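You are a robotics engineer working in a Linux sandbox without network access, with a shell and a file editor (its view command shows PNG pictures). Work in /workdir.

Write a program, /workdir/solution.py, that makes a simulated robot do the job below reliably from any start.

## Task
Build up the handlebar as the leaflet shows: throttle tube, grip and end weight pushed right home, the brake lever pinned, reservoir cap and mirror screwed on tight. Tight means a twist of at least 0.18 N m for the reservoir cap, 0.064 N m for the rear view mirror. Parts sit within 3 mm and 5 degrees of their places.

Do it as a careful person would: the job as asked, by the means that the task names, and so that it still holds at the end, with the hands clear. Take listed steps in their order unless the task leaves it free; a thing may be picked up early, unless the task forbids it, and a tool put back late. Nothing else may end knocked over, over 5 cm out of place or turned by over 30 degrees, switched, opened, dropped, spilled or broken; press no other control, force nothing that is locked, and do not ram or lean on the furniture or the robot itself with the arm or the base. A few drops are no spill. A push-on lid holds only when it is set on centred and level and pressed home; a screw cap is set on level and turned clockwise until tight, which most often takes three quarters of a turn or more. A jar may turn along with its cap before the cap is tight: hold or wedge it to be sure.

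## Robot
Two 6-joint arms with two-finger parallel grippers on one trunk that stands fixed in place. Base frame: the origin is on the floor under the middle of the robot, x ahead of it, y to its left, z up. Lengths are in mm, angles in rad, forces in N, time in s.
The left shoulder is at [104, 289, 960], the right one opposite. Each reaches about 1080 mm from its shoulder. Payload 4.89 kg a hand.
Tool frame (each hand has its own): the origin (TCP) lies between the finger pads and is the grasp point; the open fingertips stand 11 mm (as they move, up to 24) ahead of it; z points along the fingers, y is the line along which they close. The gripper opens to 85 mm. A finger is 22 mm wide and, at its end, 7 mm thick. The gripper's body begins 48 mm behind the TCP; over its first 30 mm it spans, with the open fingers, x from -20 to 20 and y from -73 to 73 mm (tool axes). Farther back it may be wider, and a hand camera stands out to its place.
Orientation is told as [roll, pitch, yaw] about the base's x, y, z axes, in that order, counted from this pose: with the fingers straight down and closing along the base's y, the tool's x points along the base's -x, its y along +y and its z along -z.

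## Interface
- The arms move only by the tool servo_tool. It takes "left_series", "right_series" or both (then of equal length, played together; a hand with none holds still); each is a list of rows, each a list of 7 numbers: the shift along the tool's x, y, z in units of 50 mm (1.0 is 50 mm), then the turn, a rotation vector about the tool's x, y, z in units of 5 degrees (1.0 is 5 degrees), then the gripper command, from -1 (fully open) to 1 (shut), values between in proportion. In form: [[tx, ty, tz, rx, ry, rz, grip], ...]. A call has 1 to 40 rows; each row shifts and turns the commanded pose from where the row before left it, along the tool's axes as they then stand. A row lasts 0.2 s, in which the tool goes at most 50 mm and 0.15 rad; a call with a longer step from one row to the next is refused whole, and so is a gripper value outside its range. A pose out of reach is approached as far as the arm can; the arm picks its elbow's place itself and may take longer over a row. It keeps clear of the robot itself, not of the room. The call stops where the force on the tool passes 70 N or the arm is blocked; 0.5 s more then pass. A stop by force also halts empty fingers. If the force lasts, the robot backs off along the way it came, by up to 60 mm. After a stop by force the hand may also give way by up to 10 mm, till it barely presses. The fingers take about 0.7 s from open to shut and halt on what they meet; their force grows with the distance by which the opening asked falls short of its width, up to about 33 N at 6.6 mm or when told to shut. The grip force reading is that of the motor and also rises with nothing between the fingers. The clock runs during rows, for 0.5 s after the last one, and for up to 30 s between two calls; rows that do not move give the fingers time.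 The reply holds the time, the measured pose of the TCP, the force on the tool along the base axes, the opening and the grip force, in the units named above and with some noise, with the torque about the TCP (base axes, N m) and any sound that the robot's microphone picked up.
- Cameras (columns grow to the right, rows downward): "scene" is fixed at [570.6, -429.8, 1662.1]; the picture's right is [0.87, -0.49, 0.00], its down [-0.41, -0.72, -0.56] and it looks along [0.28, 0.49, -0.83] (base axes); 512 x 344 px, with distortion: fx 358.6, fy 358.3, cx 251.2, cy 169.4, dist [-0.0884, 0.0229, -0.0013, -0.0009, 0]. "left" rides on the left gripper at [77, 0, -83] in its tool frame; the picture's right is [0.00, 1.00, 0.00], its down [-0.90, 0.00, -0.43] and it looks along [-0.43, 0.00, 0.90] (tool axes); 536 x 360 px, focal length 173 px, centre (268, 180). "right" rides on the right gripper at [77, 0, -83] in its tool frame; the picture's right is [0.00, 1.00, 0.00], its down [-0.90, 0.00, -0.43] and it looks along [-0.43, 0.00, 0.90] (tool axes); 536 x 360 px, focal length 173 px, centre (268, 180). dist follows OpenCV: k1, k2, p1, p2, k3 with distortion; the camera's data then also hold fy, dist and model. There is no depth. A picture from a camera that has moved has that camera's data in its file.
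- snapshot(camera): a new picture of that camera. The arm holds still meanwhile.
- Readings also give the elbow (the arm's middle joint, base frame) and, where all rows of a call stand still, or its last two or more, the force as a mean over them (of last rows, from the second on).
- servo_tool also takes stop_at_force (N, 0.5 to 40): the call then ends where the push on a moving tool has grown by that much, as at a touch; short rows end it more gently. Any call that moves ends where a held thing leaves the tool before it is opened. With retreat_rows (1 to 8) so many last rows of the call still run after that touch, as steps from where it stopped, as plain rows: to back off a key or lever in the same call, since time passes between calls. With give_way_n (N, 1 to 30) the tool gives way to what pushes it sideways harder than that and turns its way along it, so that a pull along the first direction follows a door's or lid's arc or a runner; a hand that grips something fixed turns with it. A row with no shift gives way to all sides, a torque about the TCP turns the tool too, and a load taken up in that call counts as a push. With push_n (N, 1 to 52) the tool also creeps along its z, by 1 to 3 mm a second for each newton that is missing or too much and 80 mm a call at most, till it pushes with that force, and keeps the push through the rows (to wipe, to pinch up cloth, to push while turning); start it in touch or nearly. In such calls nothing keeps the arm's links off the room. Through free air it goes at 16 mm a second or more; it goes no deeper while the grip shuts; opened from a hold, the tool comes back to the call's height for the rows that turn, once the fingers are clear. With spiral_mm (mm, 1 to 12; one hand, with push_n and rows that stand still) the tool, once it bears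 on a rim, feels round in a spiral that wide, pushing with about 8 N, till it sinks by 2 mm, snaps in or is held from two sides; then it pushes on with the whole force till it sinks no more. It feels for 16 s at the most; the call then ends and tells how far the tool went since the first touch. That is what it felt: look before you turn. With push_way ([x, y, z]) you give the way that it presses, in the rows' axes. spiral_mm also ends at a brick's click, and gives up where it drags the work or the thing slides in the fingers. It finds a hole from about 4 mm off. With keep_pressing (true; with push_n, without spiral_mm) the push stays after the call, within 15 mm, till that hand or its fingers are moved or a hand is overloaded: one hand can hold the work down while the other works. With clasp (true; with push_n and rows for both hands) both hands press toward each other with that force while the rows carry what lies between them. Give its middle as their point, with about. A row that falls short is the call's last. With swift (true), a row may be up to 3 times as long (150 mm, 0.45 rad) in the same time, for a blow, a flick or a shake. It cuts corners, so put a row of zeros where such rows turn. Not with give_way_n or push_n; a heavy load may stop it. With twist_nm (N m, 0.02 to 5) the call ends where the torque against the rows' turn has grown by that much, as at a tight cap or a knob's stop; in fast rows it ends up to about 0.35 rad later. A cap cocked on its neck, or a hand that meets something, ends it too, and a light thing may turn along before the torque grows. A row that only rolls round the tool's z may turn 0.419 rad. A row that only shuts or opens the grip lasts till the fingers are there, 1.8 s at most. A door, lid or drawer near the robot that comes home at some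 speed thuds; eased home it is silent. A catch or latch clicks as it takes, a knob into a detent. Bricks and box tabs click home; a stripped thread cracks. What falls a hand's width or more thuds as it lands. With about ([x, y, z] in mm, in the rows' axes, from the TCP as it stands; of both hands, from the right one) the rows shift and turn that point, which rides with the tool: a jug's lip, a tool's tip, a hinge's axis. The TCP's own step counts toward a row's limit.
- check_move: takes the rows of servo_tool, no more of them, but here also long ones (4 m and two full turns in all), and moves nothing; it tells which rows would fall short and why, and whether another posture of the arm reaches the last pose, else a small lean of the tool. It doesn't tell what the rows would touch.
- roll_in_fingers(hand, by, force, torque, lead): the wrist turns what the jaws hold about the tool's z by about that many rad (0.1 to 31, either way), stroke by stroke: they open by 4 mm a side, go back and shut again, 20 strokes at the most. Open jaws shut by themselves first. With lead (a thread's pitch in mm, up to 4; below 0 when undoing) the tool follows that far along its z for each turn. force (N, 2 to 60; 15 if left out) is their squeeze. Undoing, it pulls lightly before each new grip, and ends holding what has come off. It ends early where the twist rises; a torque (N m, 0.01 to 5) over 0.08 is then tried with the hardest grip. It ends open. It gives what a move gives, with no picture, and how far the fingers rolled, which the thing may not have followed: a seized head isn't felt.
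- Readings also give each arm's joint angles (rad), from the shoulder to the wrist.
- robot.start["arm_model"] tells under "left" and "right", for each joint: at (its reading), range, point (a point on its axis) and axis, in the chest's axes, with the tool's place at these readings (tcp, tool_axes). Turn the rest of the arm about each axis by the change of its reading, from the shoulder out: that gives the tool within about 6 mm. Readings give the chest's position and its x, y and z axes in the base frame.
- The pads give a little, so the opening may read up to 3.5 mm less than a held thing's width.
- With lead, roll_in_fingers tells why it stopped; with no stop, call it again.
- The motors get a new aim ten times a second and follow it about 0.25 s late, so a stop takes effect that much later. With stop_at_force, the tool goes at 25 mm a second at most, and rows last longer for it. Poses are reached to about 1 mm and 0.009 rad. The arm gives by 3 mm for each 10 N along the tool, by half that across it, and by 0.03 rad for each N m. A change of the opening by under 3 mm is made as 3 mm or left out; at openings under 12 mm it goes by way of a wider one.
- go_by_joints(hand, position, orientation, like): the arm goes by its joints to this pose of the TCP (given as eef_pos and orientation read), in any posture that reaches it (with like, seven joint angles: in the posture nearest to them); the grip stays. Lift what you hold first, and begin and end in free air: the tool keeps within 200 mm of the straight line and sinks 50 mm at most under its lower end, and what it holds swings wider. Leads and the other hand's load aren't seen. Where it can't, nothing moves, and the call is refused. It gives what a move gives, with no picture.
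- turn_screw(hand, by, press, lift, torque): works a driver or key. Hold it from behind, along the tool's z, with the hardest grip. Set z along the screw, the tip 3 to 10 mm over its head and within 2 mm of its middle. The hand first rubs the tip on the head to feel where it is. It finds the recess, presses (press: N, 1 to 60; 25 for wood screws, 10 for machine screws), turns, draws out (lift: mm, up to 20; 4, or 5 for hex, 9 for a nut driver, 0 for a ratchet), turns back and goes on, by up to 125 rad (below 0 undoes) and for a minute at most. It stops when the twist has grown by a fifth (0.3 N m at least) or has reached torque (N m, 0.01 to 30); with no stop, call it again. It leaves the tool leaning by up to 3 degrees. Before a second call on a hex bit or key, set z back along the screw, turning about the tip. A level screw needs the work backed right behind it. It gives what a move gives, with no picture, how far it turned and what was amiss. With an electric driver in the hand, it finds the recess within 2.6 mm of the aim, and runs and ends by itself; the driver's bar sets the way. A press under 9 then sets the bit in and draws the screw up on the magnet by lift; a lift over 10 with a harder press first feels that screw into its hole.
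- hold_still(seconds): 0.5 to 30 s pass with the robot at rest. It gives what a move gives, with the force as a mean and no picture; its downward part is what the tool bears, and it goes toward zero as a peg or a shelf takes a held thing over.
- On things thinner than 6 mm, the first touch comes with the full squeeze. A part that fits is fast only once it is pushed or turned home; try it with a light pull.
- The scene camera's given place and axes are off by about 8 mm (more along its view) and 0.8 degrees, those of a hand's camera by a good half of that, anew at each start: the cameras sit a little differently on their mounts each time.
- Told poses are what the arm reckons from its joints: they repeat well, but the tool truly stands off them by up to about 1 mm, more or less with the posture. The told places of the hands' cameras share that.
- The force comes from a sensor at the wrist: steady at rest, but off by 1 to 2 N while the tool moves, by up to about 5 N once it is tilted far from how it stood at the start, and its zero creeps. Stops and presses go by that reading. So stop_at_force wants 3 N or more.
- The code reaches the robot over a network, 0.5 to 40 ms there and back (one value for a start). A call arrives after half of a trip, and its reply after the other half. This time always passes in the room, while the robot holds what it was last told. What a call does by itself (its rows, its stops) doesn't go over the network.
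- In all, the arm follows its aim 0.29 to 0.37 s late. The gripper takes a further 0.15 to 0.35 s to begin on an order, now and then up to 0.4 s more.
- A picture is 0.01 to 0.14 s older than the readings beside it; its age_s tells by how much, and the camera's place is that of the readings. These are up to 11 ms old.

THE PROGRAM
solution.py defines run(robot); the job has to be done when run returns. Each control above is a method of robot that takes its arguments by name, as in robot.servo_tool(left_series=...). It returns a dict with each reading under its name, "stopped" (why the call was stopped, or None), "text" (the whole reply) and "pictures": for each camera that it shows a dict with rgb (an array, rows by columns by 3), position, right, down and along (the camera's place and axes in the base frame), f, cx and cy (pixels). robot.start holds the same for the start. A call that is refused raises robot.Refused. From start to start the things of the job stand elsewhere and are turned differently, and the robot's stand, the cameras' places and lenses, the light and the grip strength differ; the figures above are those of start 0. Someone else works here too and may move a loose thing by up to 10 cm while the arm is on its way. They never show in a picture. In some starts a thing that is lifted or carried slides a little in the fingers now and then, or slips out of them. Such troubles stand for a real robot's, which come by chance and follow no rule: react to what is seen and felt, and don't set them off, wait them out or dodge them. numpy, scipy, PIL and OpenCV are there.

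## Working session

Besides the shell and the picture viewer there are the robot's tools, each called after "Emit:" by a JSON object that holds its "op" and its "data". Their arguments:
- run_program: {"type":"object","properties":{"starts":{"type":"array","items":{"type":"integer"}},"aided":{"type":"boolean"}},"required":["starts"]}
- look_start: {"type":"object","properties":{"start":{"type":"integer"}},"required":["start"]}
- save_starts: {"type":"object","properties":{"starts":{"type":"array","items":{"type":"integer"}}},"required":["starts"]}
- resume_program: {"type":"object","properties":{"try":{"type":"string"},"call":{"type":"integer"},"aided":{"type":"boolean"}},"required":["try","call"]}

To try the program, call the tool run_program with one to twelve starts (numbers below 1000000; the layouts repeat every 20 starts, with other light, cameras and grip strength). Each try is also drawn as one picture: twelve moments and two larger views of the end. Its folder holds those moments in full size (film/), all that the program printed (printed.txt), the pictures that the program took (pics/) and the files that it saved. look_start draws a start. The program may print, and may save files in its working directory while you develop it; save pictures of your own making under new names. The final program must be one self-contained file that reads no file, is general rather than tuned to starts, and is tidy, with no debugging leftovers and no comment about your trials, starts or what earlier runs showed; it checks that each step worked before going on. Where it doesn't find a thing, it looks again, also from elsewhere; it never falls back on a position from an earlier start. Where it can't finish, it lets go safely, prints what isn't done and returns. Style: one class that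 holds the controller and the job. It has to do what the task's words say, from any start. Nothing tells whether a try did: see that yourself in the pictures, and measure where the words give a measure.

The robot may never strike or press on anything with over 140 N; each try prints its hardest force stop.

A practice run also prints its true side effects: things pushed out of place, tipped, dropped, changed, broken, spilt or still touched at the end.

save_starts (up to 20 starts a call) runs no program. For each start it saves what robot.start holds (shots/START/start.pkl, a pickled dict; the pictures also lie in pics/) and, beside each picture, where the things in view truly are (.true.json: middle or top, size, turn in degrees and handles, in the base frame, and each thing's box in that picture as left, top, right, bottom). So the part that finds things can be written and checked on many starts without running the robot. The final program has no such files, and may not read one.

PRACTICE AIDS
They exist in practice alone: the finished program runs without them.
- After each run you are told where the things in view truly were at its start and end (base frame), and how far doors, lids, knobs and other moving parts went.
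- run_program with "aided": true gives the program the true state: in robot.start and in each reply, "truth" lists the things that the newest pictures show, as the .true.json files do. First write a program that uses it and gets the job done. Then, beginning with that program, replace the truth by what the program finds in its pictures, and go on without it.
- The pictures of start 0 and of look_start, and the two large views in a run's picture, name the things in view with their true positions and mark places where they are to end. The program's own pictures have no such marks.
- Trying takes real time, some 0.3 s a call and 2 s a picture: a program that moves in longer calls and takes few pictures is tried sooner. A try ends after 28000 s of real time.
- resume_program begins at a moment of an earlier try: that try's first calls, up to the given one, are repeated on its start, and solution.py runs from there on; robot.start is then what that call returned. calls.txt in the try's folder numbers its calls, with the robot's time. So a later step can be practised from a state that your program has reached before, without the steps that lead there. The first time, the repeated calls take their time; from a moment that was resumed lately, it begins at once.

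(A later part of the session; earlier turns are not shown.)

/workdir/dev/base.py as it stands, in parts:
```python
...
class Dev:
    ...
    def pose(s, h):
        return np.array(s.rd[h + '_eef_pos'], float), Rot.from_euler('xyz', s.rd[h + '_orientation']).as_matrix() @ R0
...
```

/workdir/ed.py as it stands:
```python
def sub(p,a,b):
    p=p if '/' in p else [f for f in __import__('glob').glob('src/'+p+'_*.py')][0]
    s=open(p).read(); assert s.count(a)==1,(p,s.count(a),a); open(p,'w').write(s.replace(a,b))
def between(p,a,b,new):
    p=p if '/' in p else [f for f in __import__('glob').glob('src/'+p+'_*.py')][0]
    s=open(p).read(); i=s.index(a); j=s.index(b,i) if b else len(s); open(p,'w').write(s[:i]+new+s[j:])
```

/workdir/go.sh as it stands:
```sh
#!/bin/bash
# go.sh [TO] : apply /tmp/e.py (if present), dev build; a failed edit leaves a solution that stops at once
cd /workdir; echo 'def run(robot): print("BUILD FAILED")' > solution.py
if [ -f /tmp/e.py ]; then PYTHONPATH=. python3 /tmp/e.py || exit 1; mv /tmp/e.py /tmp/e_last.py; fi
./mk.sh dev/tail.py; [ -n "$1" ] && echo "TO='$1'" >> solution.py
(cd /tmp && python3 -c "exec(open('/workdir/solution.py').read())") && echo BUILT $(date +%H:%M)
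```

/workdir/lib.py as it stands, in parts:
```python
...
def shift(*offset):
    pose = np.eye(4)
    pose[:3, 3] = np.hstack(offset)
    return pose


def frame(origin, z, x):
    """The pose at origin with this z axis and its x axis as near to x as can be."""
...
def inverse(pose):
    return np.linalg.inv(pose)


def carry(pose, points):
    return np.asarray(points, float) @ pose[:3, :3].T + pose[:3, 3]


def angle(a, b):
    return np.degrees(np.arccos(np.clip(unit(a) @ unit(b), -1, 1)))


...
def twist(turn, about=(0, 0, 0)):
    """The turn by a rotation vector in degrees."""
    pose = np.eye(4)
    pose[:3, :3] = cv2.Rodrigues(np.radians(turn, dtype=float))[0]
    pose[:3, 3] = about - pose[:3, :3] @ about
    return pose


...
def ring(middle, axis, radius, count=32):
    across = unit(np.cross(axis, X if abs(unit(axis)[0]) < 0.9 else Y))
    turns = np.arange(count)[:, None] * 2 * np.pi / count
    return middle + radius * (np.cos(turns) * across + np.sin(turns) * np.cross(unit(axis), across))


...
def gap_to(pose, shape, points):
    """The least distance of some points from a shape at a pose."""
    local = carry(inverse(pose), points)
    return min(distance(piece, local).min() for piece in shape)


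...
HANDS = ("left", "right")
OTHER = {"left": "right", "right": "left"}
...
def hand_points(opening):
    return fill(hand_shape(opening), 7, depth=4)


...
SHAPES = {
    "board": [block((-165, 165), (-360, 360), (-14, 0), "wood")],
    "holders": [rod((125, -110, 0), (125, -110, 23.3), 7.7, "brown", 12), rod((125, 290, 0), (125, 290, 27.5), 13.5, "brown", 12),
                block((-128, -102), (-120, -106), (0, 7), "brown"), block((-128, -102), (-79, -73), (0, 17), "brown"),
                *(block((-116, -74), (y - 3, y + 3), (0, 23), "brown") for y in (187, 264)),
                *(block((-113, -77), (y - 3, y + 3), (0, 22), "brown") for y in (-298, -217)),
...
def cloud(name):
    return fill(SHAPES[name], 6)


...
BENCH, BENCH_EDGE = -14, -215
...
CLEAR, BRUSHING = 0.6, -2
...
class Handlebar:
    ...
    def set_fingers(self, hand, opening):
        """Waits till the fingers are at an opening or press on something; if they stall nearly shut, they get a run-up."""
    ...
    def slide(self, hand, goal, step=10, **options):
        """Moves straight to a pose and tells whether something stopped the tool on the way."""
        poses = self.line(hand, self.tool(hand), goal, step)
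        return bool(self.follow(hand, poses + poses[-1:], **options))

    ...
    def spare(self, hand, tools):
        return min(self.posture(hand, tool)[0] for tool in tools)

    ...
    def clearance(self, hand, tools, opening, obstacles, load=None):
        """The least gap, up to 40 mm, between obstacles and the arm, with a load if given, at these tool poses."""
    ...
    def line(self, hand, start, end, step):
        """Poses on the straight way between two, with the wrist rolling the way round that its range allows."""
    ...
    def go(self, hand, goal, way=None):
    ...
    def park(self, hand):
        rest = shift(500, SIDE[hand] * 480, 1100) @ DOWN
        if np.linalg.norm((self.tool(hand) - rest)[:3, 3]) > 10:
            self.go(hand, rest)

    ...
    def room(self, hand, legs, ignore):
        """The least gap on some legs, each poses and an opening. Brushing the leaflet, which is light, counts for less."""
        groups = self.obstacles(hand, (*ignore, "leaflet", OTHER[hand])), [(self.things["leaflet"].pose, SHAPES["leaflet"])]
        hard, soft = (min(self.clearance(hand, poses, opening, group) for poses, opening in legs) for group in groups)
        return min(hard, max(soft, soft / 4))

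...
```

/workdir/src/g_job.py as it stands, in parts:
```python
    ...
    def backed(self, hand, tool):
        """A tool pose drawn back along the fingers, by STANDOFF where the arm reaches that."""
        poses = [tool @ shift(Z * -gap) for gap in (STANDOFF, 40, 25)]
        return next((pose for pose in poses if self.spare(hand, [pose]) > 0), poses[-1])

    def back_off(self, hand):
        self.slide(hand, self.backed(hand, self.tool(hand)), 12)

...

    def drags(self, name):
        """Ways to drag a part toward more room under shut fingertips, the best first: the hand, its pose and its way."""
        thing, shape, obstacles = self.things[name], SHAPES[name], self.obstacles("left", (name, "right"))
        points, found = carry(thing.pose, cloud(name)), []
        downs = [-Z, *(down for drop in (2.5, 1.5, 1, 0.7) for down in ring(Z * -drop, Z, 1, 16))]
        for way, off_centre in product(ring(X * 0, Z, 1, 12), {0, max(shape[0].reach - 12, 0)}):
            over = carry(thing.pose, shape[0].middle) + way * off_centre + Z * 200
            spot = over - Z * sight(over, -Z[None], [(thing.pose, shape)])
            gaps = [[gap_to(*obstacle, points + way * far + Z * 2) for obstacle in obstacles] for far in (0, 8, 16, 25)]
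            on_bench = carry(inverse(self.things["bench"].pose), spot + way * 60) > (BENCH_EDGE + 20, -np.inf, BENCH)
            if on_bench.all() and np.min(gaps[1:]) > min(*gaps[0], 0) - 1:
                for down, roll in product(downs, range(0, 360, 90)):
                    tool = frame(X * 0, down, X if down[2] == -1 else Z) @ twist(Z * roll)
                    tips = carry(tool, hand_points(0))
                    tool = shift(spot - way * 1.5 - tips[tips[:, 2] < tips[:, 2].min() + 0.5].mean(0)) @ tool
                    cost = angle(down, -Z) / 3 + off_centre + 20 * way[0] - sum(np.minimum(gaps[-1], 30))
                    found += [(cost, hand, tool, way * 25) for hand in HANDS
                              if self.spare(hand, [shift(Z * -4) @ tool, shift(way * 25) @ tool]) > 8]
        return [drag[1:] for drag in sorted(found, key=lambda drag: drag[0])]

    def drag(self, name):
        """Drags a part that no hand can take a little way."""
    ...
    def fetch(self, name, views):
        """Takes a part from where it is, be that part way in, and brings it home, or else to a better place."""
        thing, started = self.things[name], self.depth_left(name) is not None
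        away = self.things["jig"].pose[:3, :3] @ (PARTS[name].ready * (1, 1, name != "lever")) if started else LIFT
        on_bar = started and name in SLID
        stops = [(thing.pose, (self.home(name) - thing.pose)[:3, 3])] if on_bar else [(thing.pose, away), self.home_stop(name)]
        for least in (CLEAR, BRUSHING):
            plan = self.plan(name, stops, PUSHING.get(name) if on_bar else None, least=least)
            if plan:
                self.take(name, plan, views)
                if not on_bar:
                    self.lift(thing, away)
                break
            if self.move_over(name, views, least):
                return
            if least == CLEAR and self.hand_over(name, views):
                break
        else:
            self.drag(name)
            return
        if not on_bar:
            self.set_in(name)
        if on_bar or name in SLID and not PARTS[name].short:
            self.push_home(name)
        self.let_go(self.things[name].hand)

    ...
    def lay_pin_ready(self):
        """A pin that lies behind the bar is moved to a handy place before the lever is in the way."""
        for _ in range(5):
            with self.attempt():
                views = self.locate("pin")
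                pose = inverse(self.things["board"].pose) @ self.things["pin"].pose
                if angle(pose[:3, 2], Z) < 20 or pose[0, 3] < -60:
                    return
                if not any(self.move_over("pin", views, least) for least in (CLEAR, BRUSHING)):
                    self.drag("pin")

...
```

```bash
cd /workdir; cat src/c_parts.py; cat dev/drag.py; cat dev/odd.py; ls runs | tail -30; ls runs/068_start62; grep -n "def shoves" -A 45 runs/068_start62/*.py 2>/dev/null | head -70
```

```text
@lru_cache(maxsize=None)
def cloud(name):
    return fill(SHAPES[name], 6)


@lru_cache(maxsize=None)
def mounted(name):
    """A part's solids at its place, in the jig's frame."""
    return [solid(carry(PARTS[name].home, piece.points), piece.colour) for piece in SHAPES[name]]


def lowest(name, pose):
    return min(carry(pose, piece.points)[:, 2].min() for piece in SHAPES[name])


@lru_cache(maxsize=None)
def landmarks(name):
    """The middle of a thing's first solid and, by colour, points inside it (weight above 0) and round it (below 0)."""
    shape = [piece for piece in SHAPES[name] if piece.colour]
    size = np.ptp(cloud(name), axis=0).max()
    skin = 5 + size / 40
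    points = np.random.default_rng(0).uniform(cloud(name).min(0) - 2 * skin, cloud(name).max(0) + 2 * skin, (40000, 3))
    gaps = np.array([distance(piece, points) for piece in shape])
    marks = {piece.colour: [] for piece in shape}
    for piece, gap in zip(shape, gaps):
        count = round(60 * piece.reach / sum(other.reach for other in shape))
        for chosen, weight in ((gap < 0, 1 / 60), ((gaps.min(0) > skin / 2) & (gap < skin * 1.5), -1 / 60)):
            marks[piece.colour] += [(*point, weight) for point in points[chosen][:count]]
    return shape[0].middle, {colour: np.array(rows) for colour, rows in marks.items()}


# pose: the tool's, in the part's frame. opening, squeeze, width: the fingers before, as told and as read in the hold.
Grasp = namedtuple("Grasp", "cost pose opening squeeze width")


def grasps(spot, down, alongs, fingers, insets, leans, cost=0, edge=10):
    """Grasps whose pads close on spot, each of the insets behind their ends, with the hand leaning either way.

    The more it leans and the larger edge is, the nearer to the pads' lower corner the spot comes.
    """
    return [Grasp(cost + abs(lean) / 2 + 15 * first + 10 * second, frame(spot, down, along) @ twist(Y * lean)
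                  @ shift(np.clip(edge * np.sin(np.radians(lean)), -7.3, 7.3), 0, inset - fingertip(fingers[2])), *fingers)
            for (first, along), (second, inset) in product(enumerate(alongs), enumerate(insets))
            for lean in sorted({*leans, *np.negative(leans)})]


# home: its place on the jig. ready: where it waits to go in, from home. short: how far from home it may be let go.
# holder: its place on the board. pace: mm a row when it is carried. watch: the way from which the other hand looks on.
Part = namedtuple("Part", "home ready short holder pace watch grasps")
BLADE = unit(LEVER_LINE[1] - LEVER_LINE[2])
# A squeezed rubber grip does not go on, so it is taken by the wall of its rear end, with the camera looking along it.
BY_THE_WALL = [grasp for grasp in grasps((0, 13.2, 118.3), -Z, (X, -X), (19, 0, 6), (7,), (45,), edge=5.7)
               if grasp.pose[2, 0] < 0]
PARTS = {
    "tube": Part(frame((0, 10, 80), -Y, Z), Y * -143, 0, frame((-95, -195.5, 28), -Y, Z), 25, (-1, 0.4, 0.6),
                 grasps(Z * 65, -X, (-Z, Z), (44, 0, 26), (14, 10), (0, 20, 35))),
    "grip": Part(frame((0, 3.7, 80), -Y, Z), Y * -134, 40, frame((-95, 289.5, 32), -Y, Z), 25, (-1, 0.4, 0.6), BY_THE_WALL),
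    "weight": Part(frame((0, -84.6, 80), -Y, Z), Y * -49, 0, frame((-115, -66, 22), -Y, Z), 25, (-1, 0.4, 0.6),
                   grasps(Z * 46, -X, (-Z, Z), (46, 0, 30), (11,), (0, 20, 35))),
    "lever": Part(shift(PIVOT), np.array([2, -30, 12]), 0, shift(95, -166, 16), 25, (-0.3, 0.8, 0.8),
                  grasps((18.2, -46, 0), -Z, (BLADE, -BLADE), (26, 0, 11), (9, 3), (0, 15, 30, 45))),
    "pin": Part(shift(PIVOT - Z * 11), Z * 32, 11, None, 25, None,
                grasps(Z * 27, -Z, (X,), (22, 0, 13), (5,), (0, 20, 35))
                + grasps(Z * 26, -X, (Z, -Z), (22, 0, 13), (3.6,), (0, 15, 25, 35, 45, 52), edge=30)),
    "diaphragm": Part(shift(RESERVOIR + Z * 107), Z * 27, 8, None, 25, None,
                      grasps(Z * 6, -Z, (X,), (0, 10.5, 11), (3,), (0, 8, 15))),
    "plate": Part(shift(RESERVOIR + Z * 111.5), Z * 25, 6, None, 25, None,
                  grasps(Z * 9.5, -Z, (X,), (50, 0, 38), (4.5, 3), (0, 12, 25, 40))),
    "cap": Part(shift(RESERVOIR + Z * 107.5), Z * 28, 4.5, None, 25, None,
                grasps(Z * 10, -Z, (X,), (63, 0, 50), (5.5,), (0, 12, 25, 40))),
    "mirror": Part(shift(BOSS + Z * 102), Z * 24, 4, shift(125, 290, 1), 25, None,
                   grasps(Z * 128, -Z, (Y, -Y), (40, 0, 16), (17,), (0, 10, 20, 30, 45, 55))),
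}
# The push with which a part is fed in, and how far from home it must then be at the most.
ENTRY = {"tube": (6, 115), "grip": (6, 105), "weight": (6, 22), "pin": (4, 13.5), "diaphragm": (12, 5.5), "plate": (4, 8.5), "cap": (4, 7),
         "mirror": (4, 7)}
# Grasps that serve only to move a part to a better place.
MAKESHIFT = {"grip": grasps((19.3, 0, 2), -X, (Y, -Y), (16, 0, 4), (2,), (0,), 20),
             "diaphragm": grasps(Z * 8, -Z, (X,), (52, 33, 36), (4,), (0, 25, 40), 60),
             "pin": grasps(Z * 26, -X, (Z, -Z), (17, 0, 13), (2.4,), (0, 15, 25, 35), 50, 30)
             + grasps(Z * 15.8, -X, (Y, -Y), (41, 0, 32), (3.6,), (0, 15, 25, 30), 60, 30)
             + [grasp for grasp in grasps(Z * 11, -X, (Z, -Z), (15, 0, 6), (3.6,), (15, 25, 32), 80, 30) if grasp.pose[2, 2] < 0]}
# Grasps from which the other hand can take over a part that lies the wrong way up.
PASSING = {"lever": [grasp for down in ring(X * 0, Y, 1, 8)
                     for grasp in grasps((20.8, -88, 0), down, (Y, -Y), (26, 0, 10), (3.5,), (0, 30))],
           "diaphragm": grasps(Z * 3, Z, (X,), (47, 31, 32), (4,), (0, 25)),
           "plate": grasps(Z * 3, Z, (X,), (36, 0, 24), (3.5,), (0, 25)),
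           "cap": grasps(Z * 4, Z, (X,), (63, 0, 50), (4,), (0, 25)),
           "mirror": [grasp for down in ring(X * 0, Z, 1, 8)
                      for grasp in grasps(Z * 72, down, (Z, -Z), (24, 0, 9.5), (4,), (0, 25))]}
# Grasps for a part that sits on the bar and has to be pushed on.
PUSHING = {"grip": grasps(Z * 57, -X, (-Z, Z), (50, 0, 33), (15,), (0, 15))}
ROUND = {"tube", "grip", "weight", "pin", "diaphragm", "plate", "cap"}
SLID, SCREWED = {"tube", "grip", "weight"}, {"cap", "mirror"}

# How far a pose is likely to be off before a fit: three shifts, then three turns in degrees.
FLAT, ASKEW = (10, 10, 0.7, 0.3, 0.3, 15), (10, 10, 5, 10, 10, 15)
FIRM, HELD, OFFERED = (0.7, 0.7, 0.7, 0.5, 0.7, 0.5), (6, 1.5, 6, 2, 8, 3), (3, 3, 3, 3, 3, 3)
ON_BAR, IN_JAWS, IN_BORE = (2, 6, 2, 3, 3, 3), (3, 6, 0.1, 0.3, 0.2, 3), (0.5, 0.5, 6, 0.5, 0.5, 6)
STEADY, DRIFT = (2, 2, 1, 0.1, 0.1, 1), (2, 2, 1.5, 0.15, 0.15, 0.15)
# How a thing may rest: its turn from upright, the height over the board's top that bears it, the yaws to try.
BENCH, BENCH_EDGE = -14, -215
LEVELS = (0, BENCH, 9)
UPRIGHT, LYING = np.eye(4), twist(X * 90)
UPSIDE_DOWN = [(twist(X * 180), level, 1, FLAT) for level in LEVELS]
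DISC_RESTS = [*((UPRIGHT, level, 1, FLAT) for level in LEVELS),
              *((twist(X * lean), level, 12, ASKEW) for lean in (20, 50) for level in (0, BENCH))]
RESTS = {"mirror": [(UPRIGHT, 1, 24, (10, 10, 2, 2, 2, 15)),
                    *((twist(Y * lean), level, 48, ASKEW) for lean in (90, -90) for level in (0, BENCH)),
                    *((twist(X * lean), level, 48, ASKEW) for lean in (72, -68) for level in (0, BENCH))],
         **{name: [(LYING, level, 36, ASKEW) for level in LEVELS] for name in ("tube", "grip", "weight")},
         "lever": [(UPRIGHT, 8, 90, FLAT),
                   *((turn, level, 90, ASKEW) for turn in (UPRIGHT, twist(Y * 180)) for level in (0, BENCH))],
         "cap": DISC_RESTS, "diaphragm": DISC_RESTS + UPSIDE_DOWN, "plate": DISC_RESTS + UPSIDE_DOWN,
         "pin": [*((UPRIGHT, level, 1, FLAT) for level in LEVELS),
                 *((LYING, level, 18, (10, 10, 0.7, 1.5, 1.5, 15)) for level in LEVELS)]}
FAINT, FOUND, SURE = 0.12, 0.35, 0.5


def placed(name, pose, slack=ASKEW, hand=None):
    """A thing at a pose, in the base frame or, once it has a hand, in that hand's tool frame."""
    return SimpleNamespace(name=name, pose=pose, middle=cloud(name).mean(0), hand=hand, slack=slack)


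def turns(name, pose):
    """The poses in which a part looks as it does in this one."""
    if name not in ROUND:
        return [pose]
    level = frame(pose[:3, 3], pose[:3, 2], Z if abs(pose[2, 2]) < 0.97 else X)
    return [level @ twist(Z * roll) for roll in range(0, 360, 10)]


STANDOFF, LIFT = 55, Z * 40
CLEAR, BRUSHING = 0.6, -2
SIDESTEPS = ((0, 0), (-60, 0), (-150, 0), (50, 0), (0, 50), (0, -50))

RNG = np.random.default_rng()
def run(robot):
    h = Dev(Spy(robot)); h.robot.moved = 0
    try:
        h.survey(); h.cur = 'pin'
        if RNG.random() < 0.6:
            with h.attempt(): h.locate('pin'); h.drag('pin')
        h.lay_pin_ready()
        for name in RNG.choice(['diaphragm', 'plate', 'cap'], 2, replace=False):
            h.cur = name = str(name)
            with h.attempt(): h.locate(name); h.drag(name); h.locate(name)
    except Exception: log(traceback.format_exc()); print('CRASH', traceback.format_exc()[-300:])

# practice of rare paths
NUDGES = list(RNG.choice(list(PARTS)[3:8], 1)); ODD = {k for k in ('diaphragm', 'plate', 'cap') if RNG.random() < 0.4}; GUTTER = [3]
log('NUDGES', *NUDGES, 'ODD', *ODD)
_fetch, _lay = Dev.fetch, Dev.lay_pin_ready
def fetch(s, name, views):
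    if s.depth_left(name) is None:
        if name in NUDGES and name != 'lever':
            NUDGES.remove(name); return s.nudge(name)
        if name in ODD:
            ODD.remove(name); own = PARTS[name]
            if name == 'diaphragm':
                old = s.plan
                s.plan = lambda n, stops, options=None, **k: old(n, stops, options and MAKESHIFT[n], **k)
                try: return s.move_over(name, views)
                finally: del s.plan
            steep = [g for g in own.grasps if angle(g.pose[:3, 2], -Z) > 35]
            if s.plan(name, [(s.things[name].pose, LIFT), s.home_stop(name)], steep): PARTS[name] = own._replace(grasps=steep); log('STEEP', name)
            try: return _fetch(s, name, views)
            finally: PARTS[name] = own
    return _fetch(s, name, views)
def lay(s):
    s.cur = 'pin'
    for _ in range(3):
        with s.attempt():
            s.locate('pin'); p = s.things['pin']; L = s.things['leaflet']; P = carry(p.pose, cloud('pin')); gap = gap_to(L.pose, SHAPES['leaflet'], P)
            log('GUTTER gap', round(gap, 1))
            if (inverse(s.things['board'].pose) @ p.pose)[0, 3] < 145 or gap < 4: break
            keep = L.pose; L.pose = L.pose @ shift(X * 45); ways = [x for x in Handlebar.shoves(s, 'pin') if x[1][0] > 0.8]; L.pose = keep
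            s.shoves = lambda name: ways
            try: s.nudge('pin')
            except RuntimeError: break
            finally: del s.shoves
    _lay(s)
Dev.fetch, Dev.lay_pin_ready = fetch, lay
067_start43
067_start45
067_start47
067_start49
067_start50
067_start51
067_start53
067_start55
067_start57
067_start58
068_start60
068_start61
068_start62
068_start63
068_start65
068_start66
068_start69
068_start70
068_start72
068_start73
068_start75
068_start77
069_start10
069_start13
069_start25
069_start30
069_start33
069_start5
069_start53
069_start73
calls.txt
film
film.png
log.txt
pics
printed.txt
solution.py
state_cap.pkl
state_diaphragm.pkl
state_grip.pkl
state_lay.pkl
state_lever.pkl
state_pin.pkl
state_plate.pkl
state_tube.pkl
state_weight.pkl
v001.pkl
v002.pkl
v003.pkl
v004.pkl
v005.pkl
v006.pkl
v007.pkl
v008.pkl
v009.pkl
v010.pkl
v011.pkl
v012.pkl
v013.pkl
v014.pkl
v015.pkl
v016.pkl
v017.pkl
v018.pkl
v019.pkl
v020.pkl
v021.pkl
v022.pkl
v023.pkl
v024.pkl
v025.pkl
v026.pkl
v027.pkl
v028.pkl
v029.pkl
v030.pkl
v031.pkl
v032.pkl
v033.pkl
v034.pkl
v035.pkl
v036.pkl
v037.pkl
v038.pkl
v039.pkl
v040.pkl
v041.pkl
v042.pkl
v043.pkl
v044.pkl
v045.pkl
v046.pkl
v047.pkl
v048.pkl
v049.pkl
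v050.pkl
v051.pkl
v052.pkl
v053.pkl
v054.pkl
v055.pkl
v056.pkl
v057.pkl
v058.pkl
v059.pkl
v060.pkl
v061.pkl
v062.pkl
v063.pkl
v064.pkl
v065.pkl
v066.pkl
v067.pkl
v068.pkl
v069.pkl
v070.pkl
v071.pkl
v072.pkl
v073.pkl
v074.pkl
v075.pkl
v076.pkl
v077.pkl
v078.pkl
v079.pkl
v080.pkl
v081.pkl
v082.pkl
v083.pkl
v084.pkl
v085.pkl
v086.pkl
v087.pkl
v088.pkl
v089.pkl
v090.pkl
v091.pkl
v092.pkl
v093.pkl
v094.pkl
v095.pkl
v096.pkl
v097.pkl
v098.pkl
v099.pkl
v100.pkl
v101.pkl
v102.pkl
v103.pkl
v104.pkl
v105.pkl
v106.pkl
v107.pkl
v108.pkl
v109.pkl
v110.pkl
v111.pkl
v112.pkl
v113.pkl
v114.pkl
v115.pkl
v116.pkl
v117.pkl
v118.pkl
v119.pkl
v120.pkl
v121.pkl
v122.pkl
v123.pkl
v124.pkl
v125.pkl
v126.pkl
v127.pkl
v128.pkl
v129.pkl
v130.pkl
v131.pkl
v132.pkl
v133.pkl
v134.pkl
v135.pkl
v136.pkl
v137.pkl
v138.pkl
v139.pkl
v140.pkl
v141.pkl
v142.pkl
v143.pkl
v144.pkl
v145.pkl
v146.pkl
v147.pkl
v148.pkl
v149.pkl
v150.pkl
v151.pkl
v152.pkl
v153.pkl
v154.pkl
v155.pkl
v156.pkl
v157.pkl
v158.pkl
v159.pkl
v160.pkl
v161.pkl
v162.pkl
v163.pkl
v164.pkl
v165.pkl
v166.pkl
v167.pkl
v168.pkl
v169.pkl
v170.pkl
v171.pkl
v172.pkl
v173.pkl
v174.pkl
v175.pkl
v176.pkl
v177.pkl
v178.pkl
v179.pkl
v180.pkl
v181.pkl
v182.pkl
v183.pkl
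v184.pkl
v185.pkl
v186.pkl
v187.pkl
v188.pkl
v189.pkl
v190.pkl
v191.pkl
v192.pkl
v193.pkl
v194.pkl
v195.pkl
v196.pkl
v197.pkl
v198.pkl
1287:    def shoves(self, name):
1288-        """Ways to push a part toward more room with shut fingertips, the best first: the hand, its way, its pose at the part."""
1289-        points, obstacles = carry(self.things[name].pose, cloud(name)), self.obstacles("left", (name, "right"))
1290-        spot, found = points.mean(0), []
1291-        spot[2] = max(points[:, 2].min() + 3, spot[2] - 6)
1292-        downs = [-Z, *(down for drop in (2, 1, 0.6) for down in ring(Z * -drop, Z, 1, 8))]
1293-        for way in ring(X * 0, Z, 1, 12):
1294-            gaps = [[gap_to(*obstacle, points + way * far + Z * 2) for obstacle in obstacles] for far in (0, 12, 25, 40)]
1295-            stays_on = carry(inverse(self.things["bench"].pose), spot + way * 60)[0] > BENCH_EDGE + 20
1296-            if stays_on and np.min(gaps[1:]) > min(*gaps[0], 0) - 1:
1297-                for down, roll in product(downs, range(0, 360, 90)):
1298-                    tool = frame(X * 0, down, way) @ twist(Z * roll)
1299-                    tip = carry(tool, hand_points(0))
1300-                    tool = shift(spot - tip[tip[:, 2] < tip[:, 2].min() + 3].mean(0)) @ tool
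1301-                    cost = angle(down, -Z) / 2 + 10 * way[0] - sum(np.minimum(gaps[-1], 40))
1302-                    found += [(cost, hand, way, tool) for hand in HANDS
1303-                              if self.spare(hand, [shift(way * far) @ tool for far in (-40, 20)]) > 10]
1304-        return [shove[1:] for shove in sorted(found, key=lambda shove: shove[0])]
1305-
1306-    def nudge(self, name):
1307-        """Pushes a part that no hand can take a little way."""
1308-        part, obstacles = [(self.things[name].pose, SHAPES[name])], self.obstacles("left", (name, "right"))
1309-        for hand, way, tool in self.shoves(name):
1310-            if self.clearance(hand, [tool], 0, obstacles) < CLEAR:
1311-                continue
1312-            start = next(pose for pose in (shift(-way * far) @ tool for far in range(10, 400, 4))
1313-                         if self.clearance(hand, [pose], 0, part) > 2)
1314-            above, end = self.backed(hand, start), shift(way * 35) @ start
1315-            poses = [*self.line(hand, above, start, 12), *self.line(hand, start, end, 8), self.backed(hand, end)]
1316-            if self.clearance(hand, poses, 0, obstacles) > CLEAR:
1317-                self.park(OTHER[hand])
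1318-                self.set_fingers(hand, 0)
1319-                self.go(hand, above)
1320-                if not self.slide(hand, start, stop_at_force=4):
1321-                    self.slide(hand, end, 4, stop_at_force=4)
1322-                self.back_off(hand)
1323-                return
1324-        raise RuntimeError(f"no hand can take the {name} as it lies")
1325-
1326-    # ---- Setting parts in
1327-
1328-    def push(self, hand, way, length, force, step=3):
1329-        """Moves along a way till the push grows by force, and tells whether it did."""
1330-        return self.slide(hand, shift(unit(way) * length) @ self.tool(hand), step, stop_at_force=force)
1331-
1332-    def aligned(self, thing, offset):
```

```bash
cd /workdir; cat t48.py; cat off.py | head -60; cat ed.py; sed -n 1,200p dev/tail.py | cut -c1-200 | head -90
```

```text
exec(open('t19.py').read())
for a in sys.argv[1:]:
    run,name,i=a.split(':'); h,v=load(run,int(i)); th=h.things[name]; B=h.things['board'].pose
    opts=PARTS[name].grasps+MAKESHIFT.get(name,[])
    for least in (CLEAR,BRUSHING):
        p=h.plan(name,[(th.pose,LIFT)],opts,least=least); q=h.plan(name,[(th.pose,LIFT),h.home_stop(name)],least=least)
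        print(a,least,'first',p and (p.hand,round(p.cost),p.grasp.width,round(angle(p.tool[:3,2],-Z))),'direct',q and (q.hand,round(q.cost)), carry(inverse(B),centre(th)).round(1), th.pose[:3,2].round(2))
    h.park=lambda *a: None; h.set_fingers=lambda *a: None; h.go=lambda *a: None; h.back_off=h.push=lambda *a: None
    h.slide=lambda hand,g,*a,**k: 'push_n' in k and print('  way',(g-h.tool(hand))[:3,3].round()) or 'stop_at_force' in k and print('   ',hand,carry(inverse(B)@g,Z*fingertip(0)).round(),g[:3,2].round(1))
    t0=time.time()
    try: h.drag(name)
    except RuntimeError as e: print(e)
    print(round(time.time()-t0,1),'s')
import os; os.environ['OMP_NUM_THREADS']='1'; os.environ['OPENBLAS_NUM_THREADS']='1'
import glob,pickle,time,json,sys
open('lib.py','w').write(''.join(open(f).read() for f in sorted(glob.glob('src/[a-y]_*.py'))))
exec(compile(open('lib.py').read(),'lib.py','exec'))
np.set_printoptions(precision=2,suppress=True,linewidth=170)
Y0={2:-130,7:-130,11:-130,18:-130,19:-130,1:-80,16:-80,0:70,17:170}
class Fake:
    """kinematics only"""
    class Refused(Exception): pass
    def __init__(s,n):
        s.start=pickle.load(open(f'shots/{n%20}/start.pkl','rb')); s.r={k:v for k,v in s.start.items() if k!='pictures'}; s.calls=0; s.rows=0
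    def servo_tool(s,**k):
        for h in HANDS:
            rows=k.get(h+'_series')
            if not rows: continue
            T=shift(s.r[h+'_eef_pos']); T[:3,:3]=Rotation.from_euler('xyz',s.r[h+'_orientation']).as_matrix(); T=T@DOWN
            for r in rows:
                assert np.linalg.norm(r[:3])<=1.0001 and np.linalg.norm(r[3:6])*5<=(24 if np.linalg.norm(r[3:5])<1e-6 else 8.59),r
                T=T@shift(np.array(r[:3])*50)@twist(np.array(r[3:6])*5); s.r[h+'_grip_width']=(1-r[6])/2*85; s.rows+=1
            s.r[h+'_eef_pos']=T[:3,3]; s.r[h+'_orientation']=Rotation.from_matrix((T@inverse(DOWN))[:3,:3]).as_euler('xyz')
        s.calls+=1; return dict(s.r)
    def snapshot(s,camera): return {'pictures':{camera:{'rgb':s.rgb}}}
def mkview(h,path):
    d=pickle.load(open(path,'rb')); h.reply.update(d['reply']); h.robot.rgb=d['rgb']; v=Handlebar.snap(h,d['camera']); v.d=d; return v
def thing(name,pose,hand=None): return SimpleNamespace(name=name,pose=pose,middle=cloud(name).mean(0),hand=hand)
def tile(ims, cols, out='v/a.png'):
    H = max(i.shape[0] for i in ims); W = max(i.shape[1] for i in ims)
    ims = [np.pad(i, ((0, H - i.shape[0]), (0, W - i.shape[1]), (0, 0))) for i in ims]
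    while len(ims) % cols: ims.append(np.zeros_like(ims[0]))
    cv2.imwrite(out, np.vstack([np.hstack(ims[i:i + cols]) for i in range(0, len(ims), cols)]))
def draw(h,v,things,sc=2,at=None,size=(160,120),gain=.7,span=2):
    im=cv2.resize(np.clip(255*(v.rgb[:,:,::-1]/255)**gain,0,255).astype(np.uint8),None,fx=sc,fy=sc,interpolation=cv2.INTER_CUBIC)
    for t in things:
        P,N,C=h.outline(t,v)
        if not len(P): continue
        o,pl,_=h.edges(v,P,N,C,span); u=h.project(v,P)[0]
        for a,b,c in zip(u,o,pl):
            x,y=((a+.5)*sc-.5).round().astype(int); col=(255,0,255) if c<.25 else (0,255,0) if abs(b)<.6 else (0,0,255) if b>0 else (255,160,0)
            im[y:y+1+(sc>3),x:x+1+(sc>3)]=col
    if at is not None:
        u=h.project(v,np.array(at,float))[0]; w,hh=size; x=int(np.clip(u[0]-w/2,0,536-w)); y=int(np.clip(u[1]-hh/2,0,360-hh)); im=im[y*sc:(y+hh)*sc,x*sc:(x+w)*sc]
    return im
NAMES={'throttle tube':'tube','rubber grip':'grip','bar end weight':'weight','brake lever':'lever','pivot pin':'pin','rubber diaphragm':'diaphragm','diaphragm plate':'plate','reservoir cap':'cap','rear view mirror':'mirror','handlebar leaflet':'leaflet','handlebar':'jig','handlebar board':'board'}
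def truths(views):
    T={}
    for v in views:
        for t in v.d['reply'].get('truth') or []:
            if t['name'] in NAMES: T[NAMES[t['name']]]=t
    return T
def centre(t,pose=None):
    P=np.vstack([p.points for p in SHAPES[t.name]]); return carry(t.pose if pose is None else pose,(P.min(0)+P.max(0))/2)
def residuals(h,t,v,R,span=2):
    P,N,C=h.outline(t,v)
    if not len(P): return
    o,pl,sc=h.edges(v,P,N,C,span); W=h.where(t,v); L=carry(inverse(W),P); n=N@W[:3,:3]
    k=np.array([abs(distance(p,L))+(C!=p.colour)*9 for p in SHAPES[t.name]]).argmin(0)
    for i in set(k): 
        m=(k==i)&(pl>.3); R.setdefault((t.name,i),[]).append(np.c_[o,sc,n,L][m])
def regress(R,round_=ROUND):
    for key in sorted(R):
def sub(p,a,b):
    p=p if '/' in p else [f for f in __import__('glob').glob('src/'+p+'_*.py')][0]
    s=open(p).read(); assert s.count(a)==1,(p,s.count(a),a); open(p,'w').write(s.replace(a,b))
def between(p,a,b,new):
    p=p if '/' in p else [f for f in __import__('glob').glob('src/'+p+'_*.py')][0]
    s=open(p).read(); i=s.index(a); j=s.index(b,i) if b else len(s); open(p,'w').write(s[:i]+new+s[j:])

import pickle, time, base64, zlib, traceback
np.set_printoptions(precision=1, suppress=True, linewidth=200)
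NAMES={'throttle tube':'tube','rubber grip':'grip','bar end weight':'weight','brake lever':'lever','pivot pin':'pin','rubber diaphragm':'diaphragm','diaphragm plate':'plate','reservoir cap':'cap','rea
class Spy:
    def __init__(s, robot): s.r = robot; s.start = robot.start; s.Refused = robot.Refused; s.n = 0; s.truth = {}
    def __getattr__(s, k):
        def f(**a):
            o = getattr(s.r, k)(**a); s.n += 1; s.last = o
            if k == 'snapshot':
                for t in o.get('truth') or []:
                    if t['name'] in NAMES: s.truth[NAMES[t['name']]] = (s.n, t)
            else: s.moved = s.n
            return o
        return f
LOG = open('log.txt', 'w')
def log(*a): LOG.write(' '.join(str(x) for x in a) + '\n'); LOG.flush()
def mid(name, pose):
    P = np.vstack([p.points for p in SHAPES[name]]); return carry(pose, (P.min(0) + P.max(0)) / 2)
class Dev(Handlebar):
    cur = None; nv = 0
    def state(s):
        return dict(things={k: dict(vars(t)) for k, t in s.things.items()}, mounts={k: m.pose for k, m in s.mounts.items()}, wood=s.wood, opening=dict(s.opening),
                    extra={k: v for k, v in vars(s).items() if k in ('tight', 'done', 'origin')}, grasp={k: g and tuple(g) for k, g in s.grasp.items()})
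    def restore(s, d):
        s.things = {k: SimpleNamespace(**t) for k, t in d['things'].items()}; s.wood = d['wood']; s.opening = d['opening']; s.done = set(BEFORE()); vars(s).update(d.get('extra', {}))
        for k, p in d['mounts'].items(): s.mounts[k].pose = p
    def snap(s, hand):
        v = super().snap(hand); s.nv += 1
        if s.nv > 360: raise TimeoutError('dev cap')
        pickle.dump(dict(rgb=v.rgb.astype(np.uint8), camera=hand, state=s.state(), cur=s.cur, reply={**{k: x for k, x in s.reply.items() if k not in ('pictures', 'text', 'arm_model')}, 'truth': s.robo
        return v
    def follow(s, hand, poses, **k):
        r = super().follow(hand, poses, **k); t = s.reply.get('text', '')
        if (r and 'by as much as was asked' not in r and 'grew by the amount' not in r) or 'reach' in t or 'sound' in t or 'short' in t or 'leant' in t: log(f'[{s.robot.n}] STOP', hand, r, '|', [l for
        e = (s.tool(hand) - poses[-1])[:3, 3]
        if not r and np.linalg.norm(e) > 3 and 'stop_at_force' not in k: log(f'[{s.robot.n}] MISS', hand, e, len(poses), )
        return r
    def let_go(s, hand):
        if s.cur == 'mirror': log('   F', s.force(hand), np.array(s.reply[hand + '_moment']).round(2).tolist())
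        super().let_go(hand)
    def note(s, tag):
        t = s.things.get(s.cur); o = f"[{s.robot.n} v{s.nv} {s.reply['time_s']:.0f}s] {s.cur} {tag}"
        if t is not None and 'jig' in s.things:
            off, askew = s.offset(s.cur)
            o += f" off {off} {askew:.1f}" if np.linalg.norm(off) < 170 and (t.hand or s.depth_left(s.cur) is not None) else f" at {mid(s.cur, s.where(t)) - s.things['board'].pose[:3, 3]} tilt {angle(
            if hasattr(t, 'scores'): o += ' s' + ','.join(f'{x:.2f}/{c:.0f}'[1:] for x, c in zip(t.scores, t.counts))
            if t.hand: o += f" {t.hand[0]} w{s.width(t.hand)} F{s.force(t.hand)}"
            n, tr = s.robot.truth.get(s.cur, (-1, None))
            if n > s.robot.moved: o += f" ERR {mid(s.cur, s.where(t)) - tr['centre']} tilt {tr['tilt']}"
        log(o)
    def build(s, name):
        if name == TO: raise RuntimeError('dev stop')
        s.cur = name; pickle.dump((s.robot.moved, s.state()), open(f'state_{name}.pkl', 'wb')); t = time.process_time()
        try: return super().build(name)
        finally: log(f'== {name} cpu {time.process_time() - t:.0f}')
    def lay_pin_ready(s):
        if FROM in list(PARTS)[3:]: return
        s.cur = 'pin'; pickle.dump((s.robot.moved, s.state()), open('state_lay.pkl', 'wb')); super().lay_pin_ready()
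def wrap(k):
    f = getattr(Dev, k)
    def g(s, *a, **kw):
        try: r = f(s, *a, **kw)
        except RuntimeError as e: s.note(f'{k} FAILED {e}'); raise
        s.note(k + (f' {r}' if isinstance(r, (bool, np.bool_)) else '')); return r
    setattr(Dev, k, g)
for k in 'locate confirm take check_hold line_up push feed move_over let_go scan ease_grip seat_lever start_grip press screw_cap screw_mirror free drag straighten hand_over'.split():
    if hasattr(Handlebar, k): wrap(k)
STATE = None
FROM = None
TO = None
def BEFORE(): return list(PARTS)[:list(PARTS).index(FROM.replace('lay', 'lever'))]
def run(robot):
    h = Dev(Spy(robot)); h.robot.moved = 0
    try:
        if STATE is None: h.run()
        else:
            h.restore(pickle.loads(zlib.decompress(base64.b64decode(STATE)))); h.survey = lambda: None
            build = h.build; skip = BEFORE()
            h.build = lambda name: skip.remove(name) if name in skip else build(name)
            h.run()
    except Exception: log(traceback.format_exc()); print('CRASH', traceback.format_exc()[-300:])
```

```bash
cd /workdir; cp src/g_job.py /tmp/g_job_drag.py; cat > /tmp/e.py <<'EOF'
from ed import *
between('g', '    def drags(self, name):', '    # ---- Setting parts in', '''    def shoves(self, name):
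        """Ways to push a part toward more room with shut fingertips, the best first: the hand, its way, its pose."""
        points, obstacles = carry(self.things[name].pose, cloud(name)), self.obstacles("left", (name, "right"))
        middle, found = points.mean(0), []
        top = points[np.hypot(*(points - middle)[:, :2].T) < 20, 2].max(initial=middle[2])
        downs = [-Z, *(down for drop in (2, 1, 0.6) for down in ring(Z * -drop, Z, 1, 8))]
        for way in ring(X * 0, Z, 1, 12):
            gaps = [[gap_to(*obstacle, points + way * far + Z * 2) for obstacle in obstacles] for far in (0, 12, 25, 40)]
            stays_on = carry(inverse(self.things["bench"].pose), middle + way * 60)[0] > BENCH_EDGE + 20
            if stays_on and np.min(gaps[1:]) > min(*gaps[0], 0) - 1:
                for down, roll, depth in product(downs, range(0, 360, 90), (9, 4)):
                    tool = frame(X * 0, down, way) @ twist(Z * roll)
                    tips = carry(tool, hand_points(0))
                    spot = (*middle[:2], max(top - depth, points[:, 2].min() + 3))
                    tool = shift(spot - tips[tips[:, 2] < tips[:, 2].min() + 1].mean(0)) @ tool
                    cost = angle(down, -Z) / 2 + 10 * way[0] - 5 * depth - sum(np.minimum(gaps[-1], 40))
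                    found += [(cost, hand, way, tool) for hand in HANDS
                              if self.spare(hand, [shift(way * far) @ tool for far in (-30, 20)]) > 8]
        return [shove[1:] for shove in sorted(found, key=lambda shove: shove[0])]

    def nudge(self, name):
        """Pushes a part that no hand can take a little way."""
        part = [(self.things[name].pose, SHAPES[name])]
        for least, (hand, way, tool) in product((CLEAR, BRUSHING), self.shoves(name)):
            if self.room(hand, [([tool], 0)], [name]) < least:
                continue
            start = next(pose for pose in (shift(-way * far) @ tool for far in range(6, 400, 2))
                         if self.clearance(hand, [pose], 0, part) > 1.5)
            above, end = self.backed(hand, start), shift(way * 30) @ start
            legs = (self.line(hand, above, start, 12), self.line(hand, start, end, 8), [self.backed(hand, end)])
            if all(self.room(hand, [(poses, 0)], [name]) > least for poses in legs):
                self.park(OTHER[hand])
                self.set_fingers(hand, 0)
                self.go(hand, above)
                if not self.slide(hand, start, stop_at_force=4):
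                    self.slide(hand, end, 4, stop_at_force=4)
                self.back_off(hand)
                return
        raise RuntimeError(f"no hand can take the {name} as it lies")

''')
sub('g', '''            self.drag(name)
''', '''            self.nudge(name)
''')
sub('g', 'self.drag("pin")', 'self.nudge("pin")')
sub('dev/tail.py', 'free drag straighten', 'free nudge straighten')
EOF
./go.sh; sed -i 's/h.drag(name)/h.nudge(name)/' t48.py; cat t52.py; timeout 500 python3 t48.py 068_start62:cap:178 068_start66:pin:92
```

```text
BUILT 09:28
exec(open('t17.py').read().split("if __name__")[0])
rng=np.random.default_rng(int(sys.argv[1])); C=Counter(); t00=time.time(); names=sys.argv[3:] or list(PARTS)
class Done(Exception): pass
while time.time()-t00<float(sys.argv[2]):
    n=int(rng.integers(20)); h,B=world(n); name=str(rng.choice(names))
    if name not in h.things: continue
    h.done=set(list(PARTS)[:list(PARTS).index(name)])
    for k in h.done: h.things[k]=placed(k,h.home(k))
    c=centre(h.things[name]); R=twist(Z*rng.uniform(0,360))@{'pin':LYING,'tube':LYING,'grip':LYING,'weight':LYING,'mirror':twist(Y*rng.choice([90,-90]))}.get(name,UPRIGHT)
    d=rng.uniform(-100,100,2)
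    if np.hypot(*d)>100: continue
    th=placed(name,R); th.pose=shift(c+np.r_[d,0]-centre(th))@R; cb=carry(inverse(B),centre(th)); on=abs(cb[0])<165 and abs(cb[1])<360
    if cb[0]<-200: continue
    th.pose[2,3]+=(754 if on else 740)-lowest(name,th.pose); P=carry(th.pose,cloud(name))+Z*0.3
    if min(gap_to(h.where(t),SHAPES[k],P) for k,t in h.things.items() if k!=name)<0: continue
    h.things[name]=th
    def stop(*a,**k):
        f=sys._getframe(1); raise Done(f.f_code.co_name+('!' if f.f_locals.get('least',1)<0 else ''))
    h.take=h.park=stop; t0=time.time()
    try: h.fetch(name,[])
    except Done as e: res=str(e)
    except RuntimeError: res='NONE'
    C[name,res]+=1
    if res in('NONE','drag'): print(n,name,res,cb.round(),th.pose[:3,1 if name=='lever' else 2].round(1),round(time.time()-t0))
for name in names: print(name,{r:c for (k,r),c in C.items() if k==name})
068_start62:cap:178 0.6 first None direct None [ 93.6 149.   16.3] [0.21 0.02 0.98]
068_start62:cap:178 -2 first None direct None [ 93.6 149.   16.3] [0.21 0.02 0.98]
    left [ 64. 155.  28.] [ 0.5 -0.5 -0.7]
    left [ 90. 140.  28.] [ 0.5 -0.5 -0.7]
2.3 s
068_start66:pin:92 0.6 first None direct None [-105.6   12.3   17. ] [-0.01 -0.   -1.  ]
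068_start66:pin:92 -2 first None direct None [-105.6   12.3   17. ] [-0.01 -0.   -1.  ]
    left [-90.  12.  24.] [ 0.  0. -1.]
    left [-120.   12.   24.] [ 0.  0. -1.]
1.8 s
```

```bash
cd /workdir; ls *.sh *.py dev | tr '\n' ' '; echo; cat res*.sh res*.py 2>/dev/null | head -30; grep -n "v17[5-9]\|v18[0-2]" runs/068_start62/log.txt | cut -c1-170; grep -n "v9[0-5] " runs/068_start66/log.txt | cut -c1-170
```

```text
c0.py c1.py ed.py go.sh l.sh lg.sh lib.py m0.py mk.sh o1.py o2.py off.py par.sh res.py sh.py sheet.py show.py solution.py t1.py t10.py t11.py t12.py t13.py t14.py t15.py t16.py t17.py t18.py t19.py t2.py t20.py t21.py t22.py t23.py t24.py t25.py t26.py t27.py t28.py t29.py t3.py t30.py t31.py t32.py t33.py t34.py t35.py t36.py t37.py t38.py t39.py t4.py t40.py t41.py t42.py t43.py t44.py t45.py t46.py t47.py t48.py t49.py t5.py t50.py t51.py t52.py t53.py t6.py t7.py t8.py t9.py tab.py  dev: base.py drag.py drop.py drop2.py e1.py e10.py e11.py e12.py e13.py e14.py e15.py e16.py e17.py e18.py e19.py e2.py e20.py e21.py e22.py e23.py e24.py e25.py e3.py e4.py e5.py e6.py e7.py e8.py e9.py kin.py mot.py odd.py tail.py tail1.py vis0.py x1.py x2.py x3.py 
# res.py run_dir part : dev solution that resumes at a part's start
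import sys,pickle,zlib,base64,subprocess,os
subprocess.run(['./mk.sh','dev/tail.py']); d=sys.argv[1]
n,st=pickle.load(open(f'runs/{d}/state_{sys.argv[2]}.pkl','rb'))
s=open('solution.py').read().replace("STATE = None","STATE = %r"%base64.b64encode(zlib.compress(pickle.dumps(st))).decode()).replace("FROM = None","FROM = %r"%sys.argv[2])
s=s.replace("lens = robot.start[\"pictures\"][\"left\"]","lens = dict(f=172.8,cx=268,cy=180)").replace('robot.start["arm_model"][hand]["point"][0]','(60,SIDE[hand]*420,0)')
s+=''.join(open(f).read() for f in sys.argv[3:])
open('solution.py','w').write(s); print('own call',n); os.system(f"wc -l runs/{d}/calls.txt")
184:[484 v177 1093s] cap locate at [ 93.6 149.1  16.4] tilt 12 s.63/73,.78/61,.62/73 ERR [-0.2 -1.   1.1] tilt 15
185:[484 v177 1093s] cap move_over False at [ 93.6 149.1  16.4] tilt 12 s.63/73,.78/61,.62/73 ERR [-0.2 -1.   1.1] tilt 15
186:[484 v177 1093s] cap hand_over False at [ 93.6 149.1  16.4] tilt 12 s.63/73,.78/61,.62/73 ERR [-0.2 -1.   1.1] tilt 15
187:[484 v177 1093s] cap move_over False at [ 93.6 149.1  16.4] tilt 12 s.63/73,.78/61,.62/73 ERR [-0.2 -1.   1.1] tilt 15
188:[489 v177 1125s] cap nudge at [ 93.6 149.1  16.4] tilt 12 s.63/73,.78/61,.62/73
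97:[250 v91 548s] pin locate at [-105.6   12.1   17.2] tilt 180 s.80/42,.53/25,.57/41 ERR [0.4 0.5 0.6] tilt 180
98:[253 v92 577s] pin confirm at [-105.5   12.1   17.2] tilt 179 s.81/39,.56/27,.62/39,.61/26 ERR [0.5 0.4 0.6] tilt 180
99:[255 v93 580s] pin confirm at [-105.5   12.1   17.1] tilt 179 s.81/40,.55/27,.63/39,.61/26,.29/3 ERR [0.5 0.4 0.5] tilt 180
100:[257 v94 582s] pin confirm at [-105.5   12.1   17.1] tilt 180 s.81/40,.54/27,.62/39,.60/26,.53/3,.00/0 ERR [0.6 0.4 0.5] tilt 180
101:[258 v94 583s] pin take FAILED the fingers closed to 12.9 mm on the pin at [-105.5   12.1   17.1] tilt 180 s.81/40,.54/27,.62/39,.60/26,.53/3,.00/0
102:[258 v94 583s] pin move_over FAILED the fingers closed to 12.9 mm on the pin at [-105.5   12.1   17.1] tilt 180 s.81/40,.54/27,.62/39,.60/26,.53/3,.00/0
103:[258 v94 583s] pin free at [-105.5   12.1   17.1] tilt 180 s.81/40,.54/27,.62/39,.60/26,.53/3,.00/0
104:[260 v94 586s] pin let_go at [-105.5   12.1   17.1] tilt 180 s.81/40,.54/27,.62/39,.60/26,.53/3,.00/0
105:[260 v94 586s] pin free at [-105.5   12.1   17.1] tilt 180 s.81/40,.54/27,.62/39,.60/26,.53/3,.00/0
```

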